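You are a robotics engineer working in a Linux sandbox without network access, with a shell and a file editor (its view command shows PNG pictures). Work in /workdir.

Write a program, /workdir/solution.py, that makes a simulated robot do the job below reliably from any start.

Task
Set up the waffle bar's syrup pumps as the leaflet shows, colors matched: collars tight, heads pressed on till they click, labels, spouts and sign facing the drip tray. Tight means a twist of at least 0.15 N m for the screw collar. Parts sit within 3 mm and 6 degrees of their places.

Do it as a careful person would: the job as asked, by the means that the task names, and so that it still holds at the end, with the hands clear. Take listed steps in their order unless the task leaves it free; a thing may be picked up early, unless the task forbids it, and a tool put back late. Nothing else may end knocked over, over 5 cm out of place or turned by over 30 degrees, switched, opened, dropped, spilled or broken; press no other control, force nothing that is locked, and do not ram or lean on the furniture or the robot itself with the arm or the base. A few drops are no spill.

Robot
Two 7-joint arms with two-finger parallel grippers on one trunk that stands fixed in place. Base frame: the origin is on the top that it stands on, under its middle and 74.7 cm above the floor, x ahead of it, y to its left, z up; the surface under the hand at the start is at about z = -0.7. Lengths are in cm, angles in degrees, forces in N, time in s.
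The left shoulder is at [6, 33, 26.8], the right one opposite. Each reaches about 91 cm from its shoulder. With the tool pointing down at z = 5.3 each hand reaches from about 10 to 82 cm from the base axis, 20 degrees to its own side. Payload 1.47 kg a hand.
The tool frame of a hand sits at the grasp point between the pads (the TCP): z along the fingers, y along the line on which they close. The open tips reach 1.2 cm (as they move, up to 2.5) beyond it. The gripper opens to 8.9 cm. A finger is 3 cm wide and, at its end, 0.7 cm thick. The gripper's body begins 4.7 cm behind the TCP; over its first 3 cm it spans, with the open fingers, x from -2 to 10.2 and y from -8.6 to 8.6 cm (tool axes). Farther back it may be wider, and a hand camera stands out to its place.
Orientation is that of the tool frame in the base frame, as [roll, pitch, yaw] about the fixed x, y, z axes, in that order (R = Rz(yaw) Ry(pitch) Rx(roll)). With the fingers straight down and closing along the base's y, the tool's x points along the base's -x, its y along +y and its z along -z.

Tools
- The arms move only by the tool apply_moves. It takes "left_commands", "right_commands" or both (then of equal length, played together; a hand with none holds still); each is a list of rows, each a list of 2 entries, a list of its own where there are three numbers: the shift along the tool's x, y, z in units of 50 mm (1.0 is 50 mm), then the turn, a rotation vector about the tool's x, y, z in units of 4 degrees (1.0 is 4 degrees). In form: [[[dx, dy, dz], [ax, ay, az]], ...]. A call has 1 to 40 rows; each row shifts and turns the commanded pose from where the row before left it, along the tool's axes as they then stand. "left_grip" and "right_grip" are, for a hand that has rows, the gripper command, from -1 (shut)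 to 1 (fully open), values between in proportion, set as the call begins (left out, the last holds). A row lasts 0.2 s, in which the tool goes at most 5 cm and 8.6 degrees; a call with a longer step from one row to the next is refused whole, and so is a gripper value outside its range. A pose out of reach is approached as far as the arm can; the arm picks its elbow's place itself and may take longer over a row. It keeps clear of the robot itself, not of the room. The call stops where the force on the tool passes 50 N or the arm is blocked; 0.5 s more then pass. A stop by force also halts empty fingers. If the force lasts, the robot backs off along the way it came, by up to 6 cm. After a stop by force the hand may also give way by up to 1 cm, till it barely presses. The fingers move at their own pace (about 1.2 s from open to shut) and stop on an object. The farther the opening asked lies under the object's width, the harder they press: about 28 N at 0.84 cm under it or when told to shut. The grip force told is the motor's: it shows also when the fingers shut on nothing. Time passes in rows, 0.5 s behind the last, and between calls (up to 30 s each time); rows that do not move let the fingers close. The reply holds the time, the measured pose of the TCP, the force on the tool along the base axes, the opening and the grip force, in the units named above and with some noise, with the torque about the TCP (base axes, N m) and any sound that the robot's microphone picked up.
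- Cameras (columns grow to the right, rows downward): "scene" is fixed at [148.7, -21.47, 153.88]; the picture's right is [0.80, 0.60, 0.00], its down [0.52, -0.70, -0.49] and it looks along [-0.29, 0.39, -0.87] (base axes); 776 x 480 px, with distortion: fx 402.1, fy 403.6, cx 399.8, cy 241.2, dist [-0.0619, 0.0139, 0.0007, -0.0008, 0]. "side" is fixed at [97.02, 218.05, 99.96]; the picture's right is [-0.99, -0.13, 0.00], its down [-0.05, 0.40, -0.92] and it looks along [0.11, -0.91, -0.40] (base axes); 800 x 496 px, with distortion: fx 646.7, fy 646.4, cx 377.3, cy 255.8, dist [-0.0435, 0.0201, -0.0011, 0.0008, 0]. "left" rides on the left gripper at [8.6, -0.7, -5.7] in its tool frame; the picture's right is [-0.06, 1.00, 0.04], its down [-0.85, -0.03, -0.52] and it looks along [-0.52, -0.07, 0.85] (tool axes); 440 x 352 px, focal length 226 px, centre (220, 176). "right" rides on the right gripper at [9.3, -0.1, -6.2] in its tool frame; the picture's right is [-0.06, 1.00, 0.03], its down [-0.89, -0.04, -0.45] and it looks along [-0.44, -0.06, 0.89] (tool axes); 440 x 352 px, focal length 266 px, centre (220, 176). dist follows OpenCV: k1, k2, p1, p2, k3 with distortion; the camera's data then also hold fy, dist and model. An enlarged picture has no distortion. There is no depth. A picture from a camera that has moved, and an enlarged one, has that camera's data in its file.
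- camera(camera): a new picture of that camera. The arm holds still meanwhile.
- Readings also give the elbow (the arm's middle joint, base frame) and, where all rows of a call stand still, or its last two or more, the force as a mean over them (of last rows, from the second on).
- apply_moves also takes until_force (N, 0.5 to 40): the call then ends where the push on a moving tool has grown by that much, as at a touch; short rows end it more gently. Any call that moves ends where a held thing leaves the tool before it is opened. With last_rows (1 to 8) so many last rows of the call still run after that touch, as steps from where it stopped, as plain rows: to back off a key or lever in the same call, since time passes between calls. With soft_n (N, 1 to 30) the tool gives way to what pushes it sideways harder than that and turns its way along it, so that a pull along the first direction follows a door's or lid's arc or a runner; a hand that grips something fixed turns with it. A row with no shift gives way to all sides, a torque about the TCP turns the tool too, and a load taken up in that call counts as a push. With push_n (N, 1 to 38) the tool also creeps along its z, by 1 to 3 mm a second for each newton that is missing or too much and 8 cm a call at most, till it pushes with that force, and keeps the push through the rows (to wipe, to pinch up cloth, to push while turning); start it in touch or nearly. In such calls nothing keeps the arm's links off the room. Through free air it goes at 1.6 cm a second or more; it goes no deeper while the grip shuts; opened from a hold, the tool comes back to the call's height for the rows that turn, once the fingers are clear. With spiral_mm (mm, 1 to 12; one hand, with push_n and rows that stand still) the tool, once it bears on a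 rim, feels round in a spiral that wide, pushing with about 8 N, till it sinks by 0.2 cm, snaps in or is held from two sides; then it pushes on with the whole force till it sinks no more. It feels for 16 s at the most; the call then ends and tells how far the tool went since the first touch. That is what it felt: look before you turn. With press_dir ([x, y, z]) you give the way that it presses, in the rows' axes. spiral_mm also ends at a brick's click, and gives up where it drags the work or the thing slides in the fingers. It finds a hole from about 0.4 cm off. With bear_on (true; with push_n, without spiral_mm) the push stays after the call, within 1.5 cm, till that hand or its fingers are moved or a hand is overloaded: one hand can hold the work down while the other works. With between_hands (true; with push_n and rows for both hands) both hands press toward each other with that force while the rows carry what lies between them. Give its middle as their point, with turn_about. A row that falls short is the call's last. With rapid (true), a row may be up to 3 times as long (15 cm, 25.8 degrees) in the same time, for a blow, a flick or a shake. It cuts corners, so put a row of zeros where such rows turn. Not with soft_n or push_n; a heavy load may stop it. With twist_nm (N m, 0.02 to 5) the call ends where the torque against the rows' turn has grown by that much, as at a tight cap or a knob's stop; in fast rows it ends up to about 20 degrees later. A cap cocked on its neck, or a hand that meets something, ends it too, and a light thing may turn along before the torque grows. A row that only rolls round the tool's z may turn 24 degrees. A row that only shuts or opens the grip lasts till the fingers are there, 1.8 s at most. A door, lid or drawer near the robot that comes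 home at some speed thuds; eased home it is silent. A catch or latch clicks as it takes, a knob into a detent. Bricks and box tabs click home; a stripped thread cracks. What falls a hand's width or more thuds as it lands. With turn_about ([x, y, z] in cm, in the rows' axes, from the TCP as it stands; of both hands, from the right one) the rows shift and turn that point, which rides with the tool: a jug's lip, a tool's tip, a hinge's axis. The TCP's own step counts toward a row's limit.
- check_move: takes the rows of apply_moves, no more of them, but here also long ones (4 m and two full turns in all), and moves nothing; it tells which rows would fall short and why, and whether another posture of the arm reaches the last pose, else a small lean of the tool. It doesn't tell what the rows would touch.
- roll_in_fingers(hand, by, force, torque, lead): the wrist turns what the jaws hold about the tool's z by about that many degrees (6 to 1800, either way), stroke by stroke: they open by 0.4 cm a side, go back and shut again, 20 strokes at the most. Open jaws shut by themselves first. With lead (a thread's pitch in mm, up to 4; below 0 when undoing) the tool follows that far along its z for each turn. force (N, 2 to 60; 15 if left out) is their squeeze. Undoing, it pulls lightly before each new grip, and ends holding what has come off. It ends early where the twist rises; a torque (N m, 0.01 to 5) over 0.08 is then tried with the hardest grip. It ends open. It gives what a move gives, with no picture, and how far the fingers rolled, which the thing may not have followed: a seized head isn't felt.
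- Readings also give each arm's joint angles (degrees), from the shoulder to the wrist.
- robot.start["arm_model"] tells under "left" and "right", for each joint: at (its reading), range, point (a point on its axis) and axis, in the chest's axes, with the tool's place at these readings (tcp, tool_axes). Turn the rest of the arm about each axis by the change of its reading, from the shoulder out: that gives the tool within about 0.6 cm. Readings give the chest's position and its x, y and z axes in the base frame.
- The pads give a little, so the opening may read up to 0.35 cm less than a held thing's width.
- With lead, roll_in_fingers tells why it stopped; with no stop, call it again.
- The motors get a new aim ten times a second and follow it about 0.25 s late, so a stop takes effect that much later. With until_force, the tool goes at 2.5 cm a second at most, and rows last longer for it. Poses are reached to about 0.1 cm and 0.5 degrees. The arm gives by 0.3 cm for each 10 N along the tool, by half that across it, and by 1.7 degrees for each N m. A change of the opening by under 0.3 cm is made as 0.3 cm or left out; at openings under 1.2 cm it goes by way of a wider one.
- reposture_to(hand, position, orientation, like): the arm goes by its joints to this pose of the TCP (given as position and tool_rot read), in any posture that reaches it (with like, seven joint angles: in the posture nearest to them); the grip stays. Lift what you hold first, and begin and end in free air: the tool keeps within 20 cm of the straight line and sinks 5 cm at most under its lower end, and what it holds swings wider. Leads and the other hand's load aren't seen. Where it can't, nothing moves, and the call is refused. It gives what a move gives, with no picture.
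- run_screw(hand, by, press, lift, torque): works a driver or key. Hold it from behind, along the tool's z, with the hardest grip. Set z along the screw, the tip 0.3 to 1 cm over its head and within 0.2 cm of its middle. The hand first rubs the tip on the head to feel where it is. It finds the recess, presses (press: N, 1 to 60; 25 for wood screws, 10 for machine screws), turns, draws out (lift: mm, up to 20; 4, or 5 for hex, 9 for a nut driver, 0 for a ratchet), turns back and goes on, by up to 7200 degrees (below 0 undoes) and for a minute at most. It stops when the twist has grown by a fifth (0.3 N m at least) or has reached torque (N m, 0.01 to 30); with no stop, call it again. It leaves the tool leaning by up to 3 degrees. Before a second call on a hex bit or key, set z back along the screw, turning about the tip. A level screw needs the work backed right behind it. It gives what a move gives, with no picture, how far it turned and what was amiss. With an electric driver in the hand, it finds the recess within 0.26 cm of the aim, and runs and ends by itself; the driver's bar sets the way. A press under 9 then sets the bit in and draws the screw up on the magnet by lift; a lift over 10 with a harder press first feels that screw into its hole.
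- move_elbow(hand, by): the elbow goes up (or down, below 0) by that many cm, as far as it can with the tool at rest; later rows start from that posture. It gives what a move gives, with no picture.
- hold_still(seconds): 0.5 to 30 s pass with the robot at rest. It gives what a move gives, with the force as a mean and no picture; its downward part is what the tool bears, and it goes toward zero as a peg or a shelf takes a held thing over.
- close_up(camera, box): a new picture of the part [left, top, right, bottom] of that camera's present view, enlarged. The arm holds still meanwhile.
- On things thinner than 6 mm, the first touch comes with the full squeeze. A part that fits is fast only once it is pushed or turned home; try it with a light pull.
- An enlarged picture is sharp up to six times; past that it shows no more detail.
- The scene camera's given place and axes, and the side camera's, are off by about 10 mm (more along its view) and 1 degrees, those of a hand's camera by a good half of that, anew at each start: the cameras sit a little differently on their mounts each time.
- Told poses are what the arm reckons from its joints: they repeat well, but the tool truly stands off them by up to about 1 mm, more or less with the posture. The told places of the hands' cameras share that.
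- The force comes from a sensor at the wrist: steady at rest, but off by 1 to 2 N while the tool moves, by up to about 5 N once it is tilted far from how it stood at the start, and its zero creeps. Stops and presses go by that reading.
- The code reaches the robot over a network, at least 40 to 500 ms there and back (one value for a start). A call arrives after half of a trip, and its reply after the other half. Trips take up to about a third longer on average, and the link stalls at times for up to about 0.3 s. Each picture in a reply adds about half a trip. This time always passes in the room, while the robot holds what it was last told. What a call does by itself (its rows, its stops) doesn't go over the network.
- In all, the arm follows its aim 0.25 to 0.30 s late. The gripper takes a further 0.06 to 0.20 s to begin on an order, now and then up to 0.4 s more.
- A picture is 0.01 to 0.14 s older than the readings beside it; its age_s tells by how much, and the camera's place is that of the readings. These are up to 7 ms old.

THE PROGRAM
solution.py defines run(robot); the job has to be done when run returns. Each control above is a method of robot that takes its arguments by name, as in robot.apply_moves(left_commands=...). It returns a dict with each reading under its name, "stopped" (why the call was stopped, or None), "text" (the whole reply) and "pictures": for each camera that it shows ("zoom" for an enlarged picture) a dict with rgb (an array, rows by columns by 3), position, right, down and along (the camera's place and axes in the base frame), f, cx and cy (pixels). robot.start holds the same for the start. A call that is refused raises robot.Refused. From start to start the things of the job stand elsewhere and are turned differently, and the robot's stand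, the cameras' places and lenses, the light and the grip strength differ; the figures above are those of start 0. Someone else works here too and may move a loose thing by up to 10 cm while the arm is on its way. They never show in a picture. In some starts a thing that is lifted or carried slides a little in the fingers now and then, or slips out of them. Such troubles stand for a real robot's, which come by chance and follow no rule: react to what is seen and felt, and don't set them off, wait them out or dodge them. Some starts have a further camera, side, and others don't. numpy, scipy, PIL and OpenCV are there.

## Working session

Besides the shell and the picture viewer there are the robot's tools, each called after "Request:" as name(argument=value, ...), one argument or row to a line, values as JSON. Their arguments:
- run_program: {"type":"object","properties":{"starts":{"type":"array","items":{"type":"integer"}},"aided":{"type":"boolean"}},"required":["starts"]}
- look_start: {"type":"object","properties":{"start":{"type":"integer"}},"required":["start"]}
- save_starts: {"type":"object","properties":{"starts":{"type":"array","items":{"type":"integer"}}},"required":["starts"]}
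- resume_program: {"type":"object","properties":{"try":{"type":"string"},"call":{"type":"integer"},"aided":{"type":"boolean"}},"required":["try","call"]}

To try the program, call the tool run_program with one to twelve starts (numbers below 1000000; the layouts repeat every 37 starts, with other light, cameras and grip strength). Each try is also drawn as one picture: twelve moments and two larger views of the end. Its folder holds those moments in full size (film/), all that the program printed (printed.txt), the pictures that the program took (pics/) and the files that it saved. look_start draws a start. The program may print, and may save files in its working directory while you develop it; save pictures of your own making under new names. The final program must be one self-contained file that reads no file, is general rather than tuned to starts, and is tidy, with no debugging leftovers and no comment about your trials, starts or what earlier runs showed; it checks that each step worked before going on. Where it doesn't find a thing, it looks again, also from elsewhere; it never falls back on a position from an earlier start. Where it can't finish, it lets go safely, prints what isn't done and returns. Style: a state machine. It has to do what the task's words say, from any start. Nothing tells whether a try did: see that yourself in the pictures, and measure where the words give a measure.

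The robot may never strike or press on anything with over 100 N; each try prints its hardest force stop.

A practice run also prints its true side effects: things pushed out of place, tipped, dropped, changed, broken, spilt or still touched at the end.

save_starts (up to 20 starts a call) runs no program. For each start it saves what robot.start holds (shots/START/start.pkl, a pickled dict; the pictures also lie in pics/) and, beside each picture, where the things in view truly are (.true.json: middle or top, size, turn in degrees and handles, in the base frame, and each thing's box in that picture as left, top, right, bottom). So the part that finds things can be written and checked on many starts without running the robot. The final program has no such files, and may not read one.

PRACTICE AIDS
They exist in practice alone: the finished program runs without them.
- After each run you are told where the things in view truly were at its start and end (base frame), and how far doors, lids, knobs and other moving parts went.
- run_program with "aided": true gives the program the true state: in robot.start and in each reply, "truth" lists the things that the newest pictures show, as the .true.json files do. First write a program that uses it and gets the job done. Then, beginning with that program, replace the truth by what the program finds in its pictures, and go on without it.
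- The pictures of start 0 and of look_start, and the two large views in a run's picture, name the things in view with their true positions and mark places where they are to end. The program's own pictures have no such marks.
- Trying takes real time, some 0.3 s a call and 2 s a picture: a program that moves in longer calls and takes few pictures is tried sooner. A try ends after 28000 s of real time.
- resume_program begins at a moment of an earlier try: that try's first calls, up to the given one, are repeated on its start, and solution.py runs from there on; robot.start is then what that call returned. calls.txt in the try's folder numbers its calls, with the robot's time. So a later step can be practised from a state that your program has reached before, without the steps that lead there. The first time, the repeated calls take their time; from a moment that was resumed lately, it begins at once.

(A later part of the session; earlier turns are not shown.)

```bash
cd /workdir && cat src/p1_base.py src/p2_shapes.py src/p3_arm.py
```

```text
"""Set up the waffle bar's syrup pumps.

Lengths are in cm, angles in degrees, forces in N; a pose is a 4 x 4 matrix in the base frame.
"""
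import contextlib
import copy
import functools
import itertools

import cv2
import numpy as np
from scipy.spatial import ConvexHull, cKDTree
from scipy.spatial.transform import Rotation

X, Y, Z = np.eye(3)


class Trouble(Exception):
    """A step did not work out."""


class NoWay(Trouble):
    """An arm can't get to a pose."""


NOTHING = (np.inf, None, None)


def cheaper(one, other):
    """The better of two choices, each of which begins with its cost."""
    return other if other[0] < one[0] else one


# ------------------------------------------------------------------ poses

def unit(v):
    return v / np.maximum(np.linalg.norm(v, axis=-1, keepdims=True), 1e-9)


def shift(x=0.0, y=0.0, z=0.0):
    T = np.eye(4)
    T[:3, 3] = x, y, z
    return T


def turn(vector):
    """The pose turned by a rotation vector in degrees."""
    T = np.eye(4)
    T[:3, :3] = cv2.Rodrigues(np.radians(np.asarray(vector, float)))[0]
    return T


def frame(origin, x, z):
    """The pose with this origin and z axis whose x axis lies nearest to x."""
    T = shift(*origin)
    z = unit(np.asarray(z, float))
    y = unit(np.cross(z, x))
    T[:3, :3] = np.column_stack([np.cross(y, z), y, z])
    return T


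def placed(T, origin):
    """T's orientation at another origin."""
    T = T.copy()
    T[:3, 3] = origin
    return T


def inverse(T):
    return placed(placed(T, 0).T, -T[:3, 3] @ T[:3, :3])


def carry(T, points):
    return points @ T[:3, :3].T + T[:3, 3]


def turn_between(A, B):
    """The rotation vector from A to B in A's axes."""
    return Rotation.from_matrix(A[:3, :3].T @ B[:3, :3]).as_rotvec(degrees=True)


def gap(A, B):
    """Distance and angle between two poses."""
    return np.linalg.norm(A[:3, 3] - B[:3, 3]), np.linalg.norm(turn_between(A, B))


def angle(a, b):
    return np.degrees(np.arccos(np.clip(np.sum(unit(a) * unit(b), axis=-1), -1, 1)))


def blend(A, B, share):
    return placed(A @ turn(turn_between(A, B) * share), A[:3, 3] + (B[:3, 3] - A[:3, 3]) * share)


DOWN = frame((0, 0, 0), -X, -Z)


# ------------------------------------------------------------------ shapes

def box(x, y, z):
    return np.array(list(itertools.product(x, y, z)), float)


def lathe(*rings, sides=24):
    """The corners of a round body; each ring is a radius and a height."""
    a = np.arange(sides) * 2 * np.pi / sides
    return np.vstack([np.column_stack([r * np.cos(a), r * np.sin(a), np.full(sides, z)]) for r, z in rings])


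def loop(x, y, z, rounding=0.0):
    """A level rectangle with these half sides and its corners rounded."""
    a = np.radians([0, 30, 60, 90] if rounding else [0])
    quarter = np.column_stack([x - rounding + rounding * np.cos(a), y - rounding + rounding * np.sin(a)])
    flat = np.vstack([quarter, quarter[::-1] * [-1, 1], -quarter, quarter[::-1] * [1, -1]])
    return np.column_stack([flat, np.full(len(flat), z)])


def rod(start, end, radius):
    start, end = np.array(start, float), np.array(end, float)
    return carry(frame(start, X, end - start), lathe((radius, 0), (radius, np.linalg.norm(end - start)), sides=12))


def dots(starts, ends, grain):
    """Evenly spread points on line segments, and the segment of each."""
    reached = np.concatenate([[0], np.cumsum(np.linalg.norm(ends - starts, axis=1))])
    at = np.interp(np.arange(grain / 2, reached[-1], grain), reached, np.arange(len(reached)))
    which = at.astype(int)
    return starts[which] + (at - which)[:, None] * (ends - starts)[which], which


class Shape:
    """A union of convex solids, each given as (paint, corners), and closed lines drawn on them."""

    def __init__(self, solids, lines=(), grain=0.25):
        planes, edges, skin, paints = [], [], [], []
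        for paint, corners in solids:
            hull = ConvexHull(corners)
            planes.append(np.unique(hull.equations.round(6), axis=0))
            normals = hull.equations[:, :3]
            for i, k in itertools.product(range(len(normals)), range(3)):
                j = hull.neighbors[i, k]
                if i < j and paint != "vague" and normals[i] @ normals[j] < 0.9999:
                    edges.append([*corners[np.delete(hull.simplices[i], k)], normals[i], normals[j]])
            skin.append(self.cover(corners[hull.simplices], 1.3 * grain))
            paints += [paint] * len(skin[-1])
        for line in lines:
            edges += [[a, b, Z, -Z] for a, b in zip(line, np.roll(line, 1, axis=0))]
        edges = np.array(edges)
        self.planes = np.vstack(planes)
        self.firsts = np.cumsum([0] + [len(p) for p in planes[:-1]])
        self.solids = [corners for _, corners in solids]
        self.corners = np.vstack(self.solids)
        self.middle = (self.corners.min(0) + self.corners.max(0)) / 2
        self.radius = np.linalg.norm(self.corners - self.middle, axis=1).max()
        self.points, which = dots(edges[:, 0], edges[:, 1], grain)
        self.tangents, self.faces = unit(edges[which, 1] - edges[which, 0]), edges[which, 2:]
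        self.sharp = angle(self.faces[:, 0], self.faces[:, 1]) > 35
        outer = self.distance(np.vstack(skin)) > -0.01
        self.skin, self.paints = np.vstack(skin)[outer], np.array(paints)[outer]

    @staticmethod
    def cover(triangles, grain):
        """Points about a grain apart on these triangles."""
        area = np.linalg.norm(np.cross(triangles[:, 1] - triangles[:, 0], triangles[:, 2] - triangles[:, 0]), axis=1)
        chance = np.random.default_rng(0)
        which = chance.choice(len(area), int(4 * area.sum() / grain ** 2) + 20, p=area / area.sum())
        points = np.einsum("nk,nkd->nd", chance.dirichlet([0.6] * 3, len(which)), triangles[which])
        points = np.vstack([triangles.reshape(-1, 3), points])
        return points[np.unique(np.floor(points / grain), axis=0, return_index=True)[1]]

    def traced(self, points, tangents):
        """A copy that has only these edge points, and hides none of them."""
        trace = copy.copy(self)
        trace.points, trace.tangents, trace.planes = points, tangents, self.planes + [0, 0, 0, self.radius]
        trace.faces, trace.sharp = np.tile([Z, -Z], (len(points), 1, 1)), np.ones(len(points), bool)
        return trace

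    def distance(self, points):
        """How far outside these points are, at least."""
        heights = self.planes[:, :3] @ points.T + self.planes[:, 3:]
        return np.maximum.reduceat(heights, self.firsts).min(0)

    def stray(self, A, B):
        """How far its corners get apart between two poses."""
        return np.linalg.norm(carry(A, self.corners) - carry(B, self.corners), axis=1).max()

    def hides(self, points, eye, margin):
        """Which points the shape, grown by the margin, hides from the eye."""
        near = self.planes[:, :3] @ points.T + self.planes[:, 3:] - margin
        far = (self.planes[:, :3] @ eye + self.planes[:, 3] - margin)[:, None]
        crossing = near / (near - far + 1e-12)
        enter = np.maximum.reduceat(np.where(near > 0, np.where(far > 0, 2, crossing), 0), self.firsts)
        leave = np.minimum.reduceat(np.where((near < 0) & (far > 0), crossing, 1), self.firsts)
        return (enter < leave).any(0)


def reach_of_tips(width):
    """How far the fingertips stand beyond the TCP at this opening."""
    return np.sqrt(5.2 ** 2 - (width / 2 - 1) ** 2) - 2.8


@functools.lru_cache(maxsize=None)
def gripper(width, whole):
    """The fingers at this opening, in the tool frame; if whole, with the body and its camera."""
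    tip, y = reach_of_tips(width), width / 2 + 0.06
    out, back = (np.interp(width, [0, 2, 4, 8.9], v) for v in ([5.1, 6.05, 6.85, 8.5], [-3.9, -4.3, -4.9, -6.9]))
    solids = [("black", np.vstack([box((-1.5, 1.5), (y, y + 0.7), (tip - 3.9, tip - 0.15)),
                                   box((-1.35, 1.35), (y, y + 0.7), [tip])])),
              ("black", box((-0.8, 0.8), (y + 0.6, y + 1.27), (tip - 3.9, tip - 0.85))),
              ("vague", box((-1.4, 1.4), (y + 0.1, y + 1.6), (tip - 5.2, tip - 3.9))),
              ("vague", np.vstack([box((-0.7, 0.7), (y + 0.3, y + 1.7), [tip - 4.3]),
                                   box((-0.7, 0.7), [out], (back, back - 1)), box((-0.7, 0.7), (1, 5), [-9])]))]
    solids += [(paint, corners * [1, -1, 1]) for paint, corners in solids]
    if whole:
        solids += [("vague", np.vstack([box((-2.6, 2.6), (-5, 5), [-4.7]), box((-3.9, 3.9), (-5, 5), (-14, -20))])),
                   ("vague", box((6.9, 11.3), (-2.3, 2.3), (-10.3, -5.9))),
                   ("vague", np.vstack([box((7, 9), (-1, 1), [-8]), box((2, 4.5), (-1, 1), [-13])])),
                   ("vague", box((-5.8, -3), (-2.5, 2.5), (-12, -8.2)))]
    return Shape(solids, grain=1.0 if whole else 0.3)


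def hand(width, whole=True):
    return gripper(round(max(float(width), 0.0), 1), whole)


COLOURS = ("red", "orange", "blue")
POCKETS, SLOT, RECESS, STAND = (-8.5, 0.0, 8.5), (16.75, 0.0), (0.0, -7.92), (-31.5, 0.55, 0.4)
TUBES = [(x, 0.45, 0) for x in (24.5, 31.0, 37.5)]

CADDY = Shape([("brown", box((-13, 20.5), (-4, 4), (0, 3.8))), ("brown", box((-13, 13), (-11.7, -3.9), (0, 1.38)))],
              [loop(2.82, 2.82, 3.8) + [x, 0, 0] for x in POCKETS]
              + [loop(2.9, 0.5, 3.8) + [*SLOT, 0], loop(12.15, 2.83, 1.38) + [*RECESS, 0]], grain=0.6)
BOARD = Shape([("wood", box((-38, 44), (-28, 6), (-0.8, 0)))], grain=1.0)
HOLDERS = Shape([("wood", lathe((1.65, 0), (1.65, 6.55)) + tube) for tube in TUBES]
                + [("wood", box((-35.4, -27.6), (-0.9, 2.0), (0, 1.65)))], grain=0.3)
PEDESTAL = Shape([("vague", lathe((7, -27), (7, 2), sides=12))], [loop(1, 1, 0)], grain=1.5)
LEAFLET = Shape([("white", np.vstack([box((-21, 21), (-9.65, 9.65), (0, 0.57)), box((-21, 21), (5.3, 6.3), [26.5])]))], grain=1.0)

TRAY = Shape([("vague", np.vstack([loop(12, 2.69, z, 0.46) for z in (0, 1.74)]))],
             [loop(12, 2.69, 1.75, 0.46), loop(11.73, 2.42, 1.78, 0.2)], grain=0.4)
GRATE = Shape([("vague", box((-12, 12), (-2.7, 2.7), (0.6, 1.34))), ("vague", box((-11.6, 11.6), (-2.3, 2.3), (0, 0.6)))],
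              [loop(11.98, 2.66, 1.35)] + [loop(0.2, 1.7, 1.35, 0.19) + [x, 0, 0] for x in np.linspace(-11.05, 11.05, 23)], grain=0.4)
SIGN = Shape([("wood", box((-2.8, 2.8), (-0.4, 0.4), (0, 10)))], grain=0.3)
CROCK = Shape([("cream", np.vstack([loop(2.68, 2.68, z, 0.6) for z in (0, 6.6)])),
               ("colour", np.vstack([loop(2.68, 2.68, 6.6, 0.6), loop(2.68, 2.68, 6.75, 0.6), loop(1.98, 1.98, 7.42, 0.6)])),
               ("cream", lathe((1.4, 7.42), (1.4, 9)))], [lathe((0.84, 9))], grain=0.3)
BARREL = Shape([("white", lathe((0.3, 0), (0.3, 2.75), sides=12)), ("white", lathe((0.3, 2.75), (0.8, 3.6), (0.8, 6.6))),
                ("white", lathe((1.35, 6.6), (1.35, 6.88))), ("white", lathe((0.7, 6.88), (0.7, 8.75))),
                ("steel", lathe((0.36, 8.75), (0.36, 10.2), sides=12))], grain=0.2)
COLLAR = Shape([("black", lathe((1.87, 0), (1.87, 1.56)))], [lathe((0.74, 1.56)), lathe((1.45, 0))], grain=0.2)
HEAD = Shape([("colour", lathe((0.9, 0), (0.9, 1.45))), ("colour", lathe((1.37, 1.45), (1.37, 2.45))),
              ("colour", rod((0, -1.2, 1.96), (0, -4.65, 1.96), 0.33)), ("colour", rod((0, -4.5, 1.96), (0, -5.1, 1.22), 0.32))],
             grain=0.2)


# ------------------------------------------------------------------ arms

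SPINE, LINK_RADIUS = [1, 3, 5, 6], 6.0


class Chain:
    """An arm's kinematics, for many postures at once."""

    def __init__(self, model, chest, chest_axes):
        axes = np.array(chest_axes)
        self.zero = np.array(model["at"])
        self.limits = np.array(model["range"])
        self.points = np.array(chest) + np.array(model["point"]) @ axes
        self.axes = unit(np.array(model["axis"]) @ axes)
        tool = np.array(model["tool_axes"]) @ axes
        self.tool = frame(np.array(chest) + np.array(model["tcp"]) @ axes, tool[0], tool[2])

    def forward(self, joints):
        """Tool poses, and a point on each joint's axis with its direction."""
        R, p = np.tile(np.eye(3), (len(joints), 1, 1)), np.zeros((len(joints), 3))
        points, axes = [], []
        for k in range(7):
            points.append(R @ self.points[k] + p)
            axes.append(R @ self.axes[k])
            R = R @ Rotation.from_rotvec(np.outer(joints[:, k] - self.zero[k], self.axes[k]), degrees=True).as_matrix()
            p = points[-1] - R @ self.points[k]
        T = np.tile(np.eye(4), (len(joints), 1, 1))
        T[:, :3, :3], T[:, :3, 3] = R, p
        return T @ self.tool, np.stack(points, 1), np.stack(axes, 1)

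    def solve(self, goals):
        """Elbow-up postures for these tool poses, which of them get there, and points along their links."""
        goals = np.array(goals)
        out = goals[:, :3, 3] - 24.7 * goals[:, :3, 2] - self.points[0]
        rest = np.tile([0.0, 5, 0, 100, 0, 80, 0], (len(goals), 1))
        rest[:, 0] = np.degrees(np.arctan2(out[:, 1], out[:, 0])) * self.axes[0, 2]
        joints = rest.copy()
        T, _, axes = self.forward(joints)
        seen = np.einsum("nji,nj->ni", T[:, :3, :3], goals[:, :3, 0])
        joints[:, 6] = np.degrees(np.arctan2(seen[:, 1], seen[:, 0])) * np.sum(axes[:, 6] * T[:, :3, 2], 1)
        for step in range(30):
            T, points, axes = self.forward(joints)
            twist = Rotation.from_matrix(goals[:, :3, :3] @ T[:, :3, :3].transpose(0, 2, 1)).as_rotvec()
            miss = np.hstack([goals[:, :3, 3] - T[:, :3, 3], 25 * twist])
            J = np.concatenate([np.cross(axes, T[:, None, :3, 3] - points), 25 * axes], 2)
            pull = np.radians(rest - joints) * np.array([0.2, 0, 0.2, 0, 0.1, 0, 0]) * (step < 20)
            wanted = miss - np.einsum("nkd,nk->nd", J, pull)
            move = pull + (J @ np.linalg.solve(J.transpose(0, 2, 1) @ J + 4 * np.eye(6), wanted[..., None]))[..., 0]
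            joints += np.degrees(move / np.maximum(1, np.abs(move).max(1, keepdims=True) / 0.35))
            joints[:, :6] = np.clip(joints[:, :6], self.limits[:6, 0] + 6, self.limits[:6, 1] - 6)
            joints[:, 3] = np.maximum(joints[:, 3], 36)
        joints[:, 6] = (joints[:, 6] + 180) % 360 - 180
        return joints, np.linalg.norm(miss, axis=1) < 0.15, points[:, SPINE]
```

```bash
cd /workdir && cat src/p4_sight.py src/p5_find.py
```

```text
# ------------------------------------------------------------------ pictures

class Thing:
    """Something on the table: its shape, where it is, and whether that is in doubt."""

    def __init__(self, name, shape, pose, colour=None, doubtful=False):
        self.name, self.shape, self.pose, self.colour, self.doubtful = name, shape, pose, colour, doubtful

    @property
    def middle(self):
        return carry(self.pose, self.shape.middle)


class Lens:
    """How a hand camera truly sits against its told place, and its colour cast."""

    def __init__(self):
        self.reset()

    def reset(self):
        self.offset, self.cast = np.eye(4), np.zeros(3, np.float32)


def ramp(value, none, full):
    return np.clip((value - none) / (full - none), 0, 1)


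def paint_match(paint, logs):
    """How well colours, as logarithms, go with a paint."""
    warm, yellow, light = logs[..., 0] - logs[..., 1], logs[..., 1] - logs[..., 2], logs.mean(-1) - 5.24
    blue = ramp(yellow, -0.1, -0.28) * ramp(warm, 0.3, 0.1)
    red = ramp(warm - yellow, 0.15, 0.4) * ramp(warm, 0.1, 0.3)
    grey = ramp(yellow, 0.24, 0.13) * ramp(warm, 0.18, 0.1) * (1 - blue)
    return {"red": red, "blue": blue, "steel": grey,
            "orange": ramp(warm + yellow, 0.55, 1.0) * ramp(warm, 0.12, 0.26) * (1 - red),
            "white": grey * ramp(light, -0.3, 0.0), "paper": grey * ramp(light, -0.5, -0.25),
            "black": grey * ramp(light, -0.25, -0.55), "slate": ramp(warm, 0.16, 0.06),
            "oak": ramp(warm, 0.14, 0.24) * ramp(yellow, 0.25, 0.35),
            "brown": ramp(warm, 0.1, 0.2) * ramp(light, -0.1, -0.3) * ramp(yellow, 0.5, 0.35) * (1 - red)}[paint]


def sample(image, pixels):
    """An image's values at these places, given as rows of pixels."""
    flat = np.clip(pixels.reshape(-1, 2) - 0.5, -5, 5000).astype(np.float32)
    padded = np.resize(flat, (len(flat) // 1000 + 1, 1000, 2))
    values = cv2.remap(image, padded, None, cv2.INTER_LINEAR)
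    return values.reshape(-1, *image.shape[2:])[:len(flat)].reshape(*pixels.shape[:-1], *image.shape[2:])


def in_sight(points, eye, things, margin):
    """Which points none of the things, grown by the margin, hides from the eye."""
    seen, rays = np.ones(len(points), bool), points - eye
    for thing in things:
        to_thing = thing.middle - eye
        share = np.clip(rays @ to_thing / np.sum(rays * rays, -1), 0, 1)
        close = seen & (np.linalg.norm(rays * share[:, None] - to_thing, axis=1) < thing.shape.radius + 1)
        if close.any():
            back = inverse(thing.pose)
            seen[close] = ~thing.shape.hides(carry(back, points[close]), carry(back, eye), margin)
    return seen


class View:
    """A hand camera's picture and where it was taken from."""

    def __init__(self, picture, lens, mount, width):
        self.rgb, self.lens = np.ascontiguousarray(picture["rgb"]), lens
        self.told = frame(picture["position"], picture["right"], picture["along"])
        self.focus, self.centre = picture["f"], np.array([picture["cx"], picture["cy"]])
        self.fingers = Thing("fingers", hand(width, whole=False), self.told @ inverse(mount))
        self.logs = np.log(cv2.GaussianBlur(self.rgb.astype(np.float32), (0, 0), 0.9) + 25)
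        tones = self.logs @ np.float32([[0.25, 1, 0], [0.25, -1, 0.8], [0.25, 0, -0.8]])
        self.slopes = [cv2.Sobel(tones, cv2.CV_32F, *order, scale=1 / 8) for order in ((1, 0), (0, 1))]

    @property
    def pose(self):
        return self.told @ self.lens.offset

    def project(self, points):
        """Pixels and depths of these points."""
        seen = carry(inverse(self.pose), points)
        return self.centre + self.focus * seen[..., :2] / np.maximum(seen[..., 2:], 0.1), seen[..., 2]

    def frames(self, points, border=3):
        pixels, depth = self.project(points)
        return (depth > 1) & (pixels > border).all(-1) & (pixels < np.array(self.rgb.shape[1::-1]) - border).all(-1)

    def shows(self, points, things, margin=0.15):
        """Which points are in the picture and not behind the fingers or one of the things."""
        seen = self.frames(points)
        seen[seen] = in_sight(points[seen], self.pose[:3, 3], [self.fingers, *things], margin)
        return seen

    def colours(self, points):
        return sample(self.logs, self.project(points)[0]) - self.lens.cast

    def contrast(self, paint, size, things):
        """A picture of where a paint stands out in patches under so many cm wide, beside one of what the things leave free."""
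        free = np.ones(self.logs.shape[:2], np.float32)
        for thing in [self.fingers, *things]:
            for corners in thing.shape.solids:
                pixels, depth = self.project(carry(thing.pose, corners))
                if (depth > 1).sum() > 2:
                    cv2.fillConvexPoly(free, cv2.convexHull(pixels[depth > 1].astype(np.int32)), 0)
        free = cv2.erode(free, np.ones((5, 5)))
        match = paint_match(paint, self.logs - self.lens.cast) * free
        span = int(size * self.focus / self.pose[2, 3]) + 1
        around = cv2.blur(match, (2 * span,) * 2) / (cv2.blur(free, (2 * span,) * 2) + 0.01)
        broad = cv2.morphologyEx(match, cv2.MORPH_OPEN, np.ones((span | 1,) * 2))
        return np.dstack([(match - np.maximum(around, broad)) * free, free])

    def outline(self, shape, pose, things):
        """Which of a shape's edge points this view should show."""
        eye = carry(inverse(pose), self.pose[:3, 3])
        facing = np.einsum("nkd,nd->nk", shape.faces, eye - shape.points) > 0
        which = np.flatnonzero(np.where(shape.sharp, facing.any(1), facing[:, 0] != facing[:, 1]))
        points = carry(pose, shape.points[which])
        which = which[self.frames(points) if shape is self.fingers.shape else self.shows(points, things)]
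        return which[~shape.hides(shape.points[which], eye, -0.01)]

    def edges(self, points, tangents, reach):
        """Looks across the projected edges for edges in the picture, as far as the reach in cm.

        Gives for each point the directions in which a shift moves it across by a cm, as seen at its depth,
        and the places and strengths of the edges found.
        """
        pixels, depth = self.project(points)
        along = unit(self.project(points + 0.01 * tangents)[0] - pixels)
        across, scale = along[:, ::-1] * [1, -1], depth / self.focus
        count = int(np.clip(reach / scale.min(), 3, 40))
        steps = np.arange(-count - 1, count + 2)
        right, down = (sample(slope, pixels[:, None] + steps[:, None] * across[:, None]) for slope in self.slopes)
        steep, askew = (np.linalg.norm(right * way[:, :1, None] + down * way[:, 1:, None], axis=2) for way in (across, along))
        before, here, after = steep[:, :-2], steep[:, 1:-1], steep[:, 2:]
        peak = (here > before) & (here >= after)
        places = steps[1:-1] + peak * 0.5 * (before - after) / np.minimum(before - 2 * here + after, -1e-9)
        clear = np.maximum(here - 2 * askew[:, 1:-1], 0) ** 2
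        ways = np.column_stack([across, -np.sum(across * (pixels - self.centre), 1) / self.focus]) @ self.pose[:3, :3].T
        return ways, places * scale[:, None], peak * clear / (clear + 0.02 ** 2), scale


def nudge(step):
    return shift(*step[:3]) @ turn(np.degrees(step[3:]))


def fit(shape, pose, views, things=(), reach=0.8, slack=(1, 1, 1, 15, 15, 15), axes=np.eye(4), lenses=()):
    """Moves a shape until its edges lie on edges of the views; gives its pose and the share of edges that do.

    The slack is how far it may be off along and about the axes. The lenses given are adjusted with it.
    """
    doubt = np.concatenate([slack[:3], np.radians(slack[3:])] + [[1, 1, 1, 0.03, 0.03, 0.03]] * len(lenses))
    total, share = np.zeros(len(doubt)), 0.0
    for blur in np.geomspace(reach / 2, 0.03, 4):
        pivot = placed(axes, carry(pose, shape.middle))
        found = []
        for view in views:
            for seen, at in [(shape, pose)] + [(view.fingers.shape, view.fingers.pose)] * bool(lenses):
                which = view.outline(seen, at, things)
                if len(which) > 5:
                    points = carry(at, seen.points[which])
                    ways, *edges = view.edges(points, seen.tangents[which] @ at[:3, :3].T, 2.5 * blur)
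                    moved, looked = (np.hstack([ways @ about[:3, :3], np.cross(points - about[:3, 3], ways) @ about[:3, :3]])
                                     for about in (pivot, view.pose))
                    found.append((np.hstack([moved * (seen is shape)] + [-looked * (lens is view.lens) for lens in lenses]), *edges))
        if not found:
            return pose, 0.0
        step = np.zeros(len(doubt))
        for sharpen in np.geomspace(1, 0.5, 6):
            normal, pull, hits = np.diag(doubt ** -2), -total * doubt ** -2, []
            for J, places, strengths, scale in found:
                spread = np.maximum(blur * sharpen, 0.9 * scale)
                votes = strengths * np.exp(-0.5 * ((places - (J @ step)[:, None]) / spread[:, None]) ** 2)
                weights = 0.2 / (votes.sum(1) + 0.15) / (spread ** 2 + 0.05 ** 2)
                normal = normal + J.T @ (J * (weights * votes.sum(1))[:, None])
                pull = pull + J.T @ (weights * np.sum(votes * places, 1))
                hits.append(votes.max(1))
            step = np.linalg.solve(normal, pull)
        total += step
        pose, share = pivot @ nudge(step[:6]) @ inverse(pivot) @ pose, np.concatenate(hits).mean()
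        for k, lens in enumerate(lenses, 1):
            lens.offset = lens.offset @ nudge(step[6 * k:6 * k + 6])
    return pose, share


class Imprint:
    """The edges that the hand's camera shows of a part when it is grasped, to tell later whether it has slid."""

    def __init__(self, shape, hold, view):
        tool = view.fingers.pose
        pose, _ = fit(shape, tool @ hold, [view], (), 0.4, (0.1, 0.1, 0.1, 1, 1, 1), tool)
        which = view.outline(shape, pose, [])
        points, tangents = shape.points[which], shape.tangents[which]
        if len(which):
            ways, places, strengths, _ = view.edges(carry(pose, points), tangents @ pose[:3, :3].T, 0.2)
            votes = strengths * np.exp(-0.5 * (places / 0.08) ** 2)
            points = points + places[range(len(which)), votes.argmax(1), None] * ways / np.sum(ways ** 2, 1, keepdims=True) @ pose[:3, :3]
            points, tangents = points[votes.max(1) > 0.2], tangents[votes.max(1) > 0.2]
        self.shape, self.pose = shape.traced(points, tangents), inverse(tool) @ pose
        self.spins = (-14, -6, 6, 14) if shape is HEAD else ()

    def slide(self, view, tips):
        """How the part has moved in the tool's axes since it was last seen, if it has; it stays between the fingertips."""
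        tool = view.fingers.pose
        was, pivot = tool @ self.pose, shift(z=tips - 0.6)

        def trial(guess, cost=0.0):
            pose, share = fit(self.shape, guess, [view], (), 0.7, (0.2, 0.03, 0.2, 0.5, 2, 2), tool)
            skin = carry(inverse(tool) @ pose, self.shape.skin)
            fallen = skin[np.abs(skin[:, 0]) < 1.4, 2].min(initial=9) > tips
            return cost + 0.06 * self.shape.stray(pose, was) + fallen - share, pose, share

        best = min((trial(tool @ shift(x, 0, z) @ pivot @ turn(tilt * Y) @ inverse(pivot) @ self.pose, 0.1 * abs(x))
                    for x in (0, -0.5, 0.5) for z in (0, 0.4, 0.8) for tilt in (0, -9, 9)), key=lambda each: each[0])
        _, pose, share = min([best] + [trial(best[1] @ turn(spin * Z), 0.03) for spin in self.spins], key=lambda each: each[0])
        _, unmoved = fit(self.shape, was, [view], (), 0.2, (0.02, 0.02, 0.02, 0.2, 0.2, 0.2), tool)
        if share < 1.1 * unmoved + 0.05 or self.shape.stray(pose, was) < 0.1:
            return None
        self.pose = inverse(tool) @ pose
        return inverse(tool) @ pose @ inverse(was) @ tool


# ------------------------------------------------------------------ finding things

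class Kind:
    """A sort of thing.

    It is told by its shape and by a paint, which it wears in patches under some breadth and between two heights.
    Par is what it scores when in plain sight. It may lie in any of the rests, give or take the wobble.
    """

    def __init__(self, shape, paint, breadth, heights, par, rests=((0, 0, 0),), wobble=4):
        self.shape, self.paint, self.breadth, self.par, self.wobble = shape, paint, breadth, par, wobble
        spots = shape.skin[(shape.skin[:, 2] > heights[0]) & (shape.skin[:, 2] < heights[1])]
        self.spots = CHANCE.permutation(spots)[:70]
        self.rests = Rotation.from_rotvec(np.array(rests, float), degrees=True)


CHANCE = np.random.default_rng(0)
KINDS = {"caddy": Kind(CADDY, "brown", 20, (1, 4), 0.22, wobble=0),
         "leaflet": Kind(LEAFLET, "paper", 60, (1, 20), 0.3, wobble=0),
         "tray": Kind(TRAY, "steel", 10, (1, 2), 0.4, [(0, 0, 0), (0, 0, 0), (18, 0, 0)], 1),
         "grate": Kind(GRATE, "steel", 10, (1, 2), 0.34, [(0, 0, 0), (0, 0, 0), (14, 0, 0)], 1),
         "sign": Kind(SIGN, "oak", 8, (0, 11), 0.27, [(0, 0, 0), (90, 0, 0)]),
         "crock": Kind(CROCK, None, 2.5, (6.55, 7.4), 0.22, [(0, 0, 0), (90, 0, 0)]),
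         "barrel": Kind(BARREL, "white", 4, (0, 8.8), 0.26, [(80, 0, 0), (84, 0, 0), (0, 0, 0)], 10),
         "collar": Kind(COLLAR, "black", 5, (0, 2), 0.38, [(0, 0, 0), (180, 0, 0), (90, 0, 0)], 8),
         "head": Kind(HEAD, None, 4, (0.8, 3), 0.38, [(0, 0, 0), (15, 0, 0), (0, 180, 0), (0, 90, 0), (0, -90, 0)], 8)}


class Glow:
    """How well a paint stands out in space, over some views, apart from known things that wear it too."""

    def __init__(self, views, paint, size, alike):
        self.maps = [(view, view.contrast(paint, size, alike)) for view in views]

    def __call__(self, groups):
        sums = sum(sample(image, view.project(groups)[0]) for view, image in self.maps).mean(-2)
        return np.maximum(sums[..., 0], 0) / (sums[..., 1] + 1.0)

    def where_seen(self, points, things):
        sums = sum(sample(image, view.project(points[view.shows(points, things, 0.0)])[0]).sum(0) for view, image in self.maps)
        return max(sums[0], 0) / (sums[1] + 0.5 * len(points))


def outside(things, points, margin=0.0):
    """Which points lie outside all of the things."""
    clear = np.ones(len(points), bool)
    for thing in things:
        close = clear & (np.linalg.norm(points - thing.middle, axis=1) < thing.shape.radius + margin)
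        if close.any():
            clear[close] = thing.shape.distance(carry(inverse(thing.pose), points[close])) > margin
    return clear


def candidates(kind, glow, things, low, high):
    """Poses within a box, whose floor is the table, at which a kind of thing covers patches of a paint."""
    grain = max(0.6, kind.shape.radius / 10)
    grid = np.stack(np.meshgrid(*map(np.arange, low, high, (grain, grain, 1.5 * grain))), -1).reshape(-1, 3)
    heat = glow(grid[:, None]) ** 4
    warm = np.argsort(-heat)[:8000]
    grid, heat = grid[warm], heat[warm] * outside(things, grid[warm], 0.5) + 1e-12
    hull = kind.shape.corners[ConvexHull(kind.shape.corners).vertices]

    def score(turns, places):
        over = (turns[:, 2] @ hull.T).min(1) + places[:, 2] - low[2]
        spots = np.einsum("nij,kj->nki", turns, kind.spots) + places[:, None]
        return glow(spots) * ramp(over, -2.5, -0.5) * ramp(over, 8, 1.5)

    count = 4000
    rests = CHANCE.integers(len(kind.rests), size=count)
    turns = (Rotation.from_euler("z", CHANCE.uniform(0, 360, (count, 1)), degrees=True) * kind.rests[rests]).as_matrix()
    places = grid[CHANCE.choice(len(grid), count, p=heat / heat.sum())]
    places = places - np.einsum("nij,nj->ni", turns, CHANCE.choice(kind.spots, count))
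    middles = places + turns @ kind.shape.middle
    seeds = []
    for i in np.argsort(-score(turns, places))[:1000]:
        peers = [k for k in seeds if rests[k] == rests[i]]
        near = [k for k in peers if np.linalg.norm(middles[k] - middles[i]) < 1.5 + kind.shape.radius / 2]
        if len(peers) < 36 / len(kind.rests) and len(near) < 2 and all(np.trace(turns[k].T @ turns[i]) < 2.7 for k in near):
            seeds.append(i)
    turns, places, tries = turns[seeds], places[seeds], 30
    centre = kind.spots.mean(0)
    for size in np.geomspace(1, 0.15, 7):
        steps = CHANCE.normal(0, size, (len(seeds), tries, 6)) * (np.arange(tries) > 0)[:, None]
        twist = steps[..., 3:].reshape(-1, 3) * [kind.wobble, kind.wobble, 18]
        tried = Rotation.from_rotvec(twist, degrees=True).as_matrix() @ np.repeat(turns, tries, 0)
        moved = np.repeat(places + turns @ centre, tries, 0) + 1.2 * grain * steps[..., :3].reshape(-1, 3) - tried @ centre
        scores = score(tried, moved).reshape(-1, tries)
        best = scores.argmax(1) + tries * np.arange(len(seeds))
        turns, places, scores = tried[best], moved[best], scores.max(1)
    return [frame(places[i], turns[i, :, 0], turns[i, :, 2]) for i in np.argsort(-scores) if scores[i] > 0.4 * scores.max()]


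def over_floor(board, points):
    """How far points are from the board or, beside it, the table."""
    local = carry(inverse(board), points)
    return np.minimum(BOARD.distance(local), local[:, 2] + 0.8)


def search(name, colour, views, things, board, area=None, guesses=()):
    """The likely poses of a thing, from guesses or in an area of the table, with their scores, the best first."""
    kind = KINDS[name]
    alike = [thing for thing in things if thing.name in ("leaflet", "links", "hand")
             or thing.name in KINDS and (KINDS[thing.name].paint, thing.colour) == (kind.paint, colour)]
    glow = Glow(views, colour or kind.paint, kind.breadth, alike)
    poses, found = list(guesses), []
    if area is not None:
        level = board[2, 3] - 0.8
        for pose in candidates(kind, glow, things, (*area[0], level), (*area[1], level + 11)):
            lift = over_floor(board, carry(pose, kind.shape.corners)).min()
            poses.append(shift(z=-lift * (abs(lift) < 1.2)) @ pose)
    tilt = 2 * kind.wobble + 0.01
    for pose in poses:
        pose, share = fit(kind.shape, pose, views, things, max(0.8, kind.shape.radius / 7), (1, 1, 0.3, tilt, tilt, 15))
        skin = carry(pose, kind.shape.skin)
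        lift = over_floor(board, skin).min()
        afloat = ramp(abs(lift), 0.2, 0.6) * (lift < 0 or outside(things, skin, 0.3).all())
        found.append((share * np.sqrt(glow.where_seen(carry(pose, kind.spots), things)) * (1 - 0.25 * afloat) / kind.par, pose))
    return sorted(found, key=lambda each: -each[0])


def distinct(found):
    """Those of some scored poses that are not close to a better one."""
    return [(score, pose) for k, (score, pose) in enumerate(found) if all(gap(pose, better)[0] > 3 for _, better in found[:k])]


def wears(paint, pose, patch, views, things):
    """How much of a patch that faces a thing's -y has this paint; None where no view shows it."""
    points, values = carry(pose, patch), []
    for view in views:
        if angle(-pose[:3, 1], view.pose[:3, 3] - points.mean(0)) < 72:
            values += list(paint_match(paint, view.colours(points[view.shows(points, things)])))
    return np.mean(values) if len(values) > len(patch) / 3 else None


MARKS = {"crock": (box(np.linspace(-1.9, 1.9, 6), [-2.7], np.linspace(3.1, 6.0, 6)), (0, 90, 180, 270)),
         "sign": (box(np.linspace(-2.2, 2.2, 7), [-0.42], np.linspace(6.0, 9.4, 7)), (0, 180))}


def marked_way(part, views, things):
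    """A part's pose with its label or face where the views show it, and whether they leave no doubt of that."""
    patch, spins = MARKS[part.name]
    poses = [part.pose @ turn(spin * Z) for spin in spins]
    if part.name == "sign":
        poses = [pose for pose in poses + [pose @ shift(z=10) @ turn(180 * Y) for pose in poses] if pose[2, 2] > -0.95]
    shares = [wears(part.colour or "slate", pose, patch, views, things) for pose in poses]
    scores = np.array([0.17 if share is None else share for share in shares])
    second, first = np.argsort(scores)[-2:]
    return poses[first], scores[first] > scores[second] + 0.1
```

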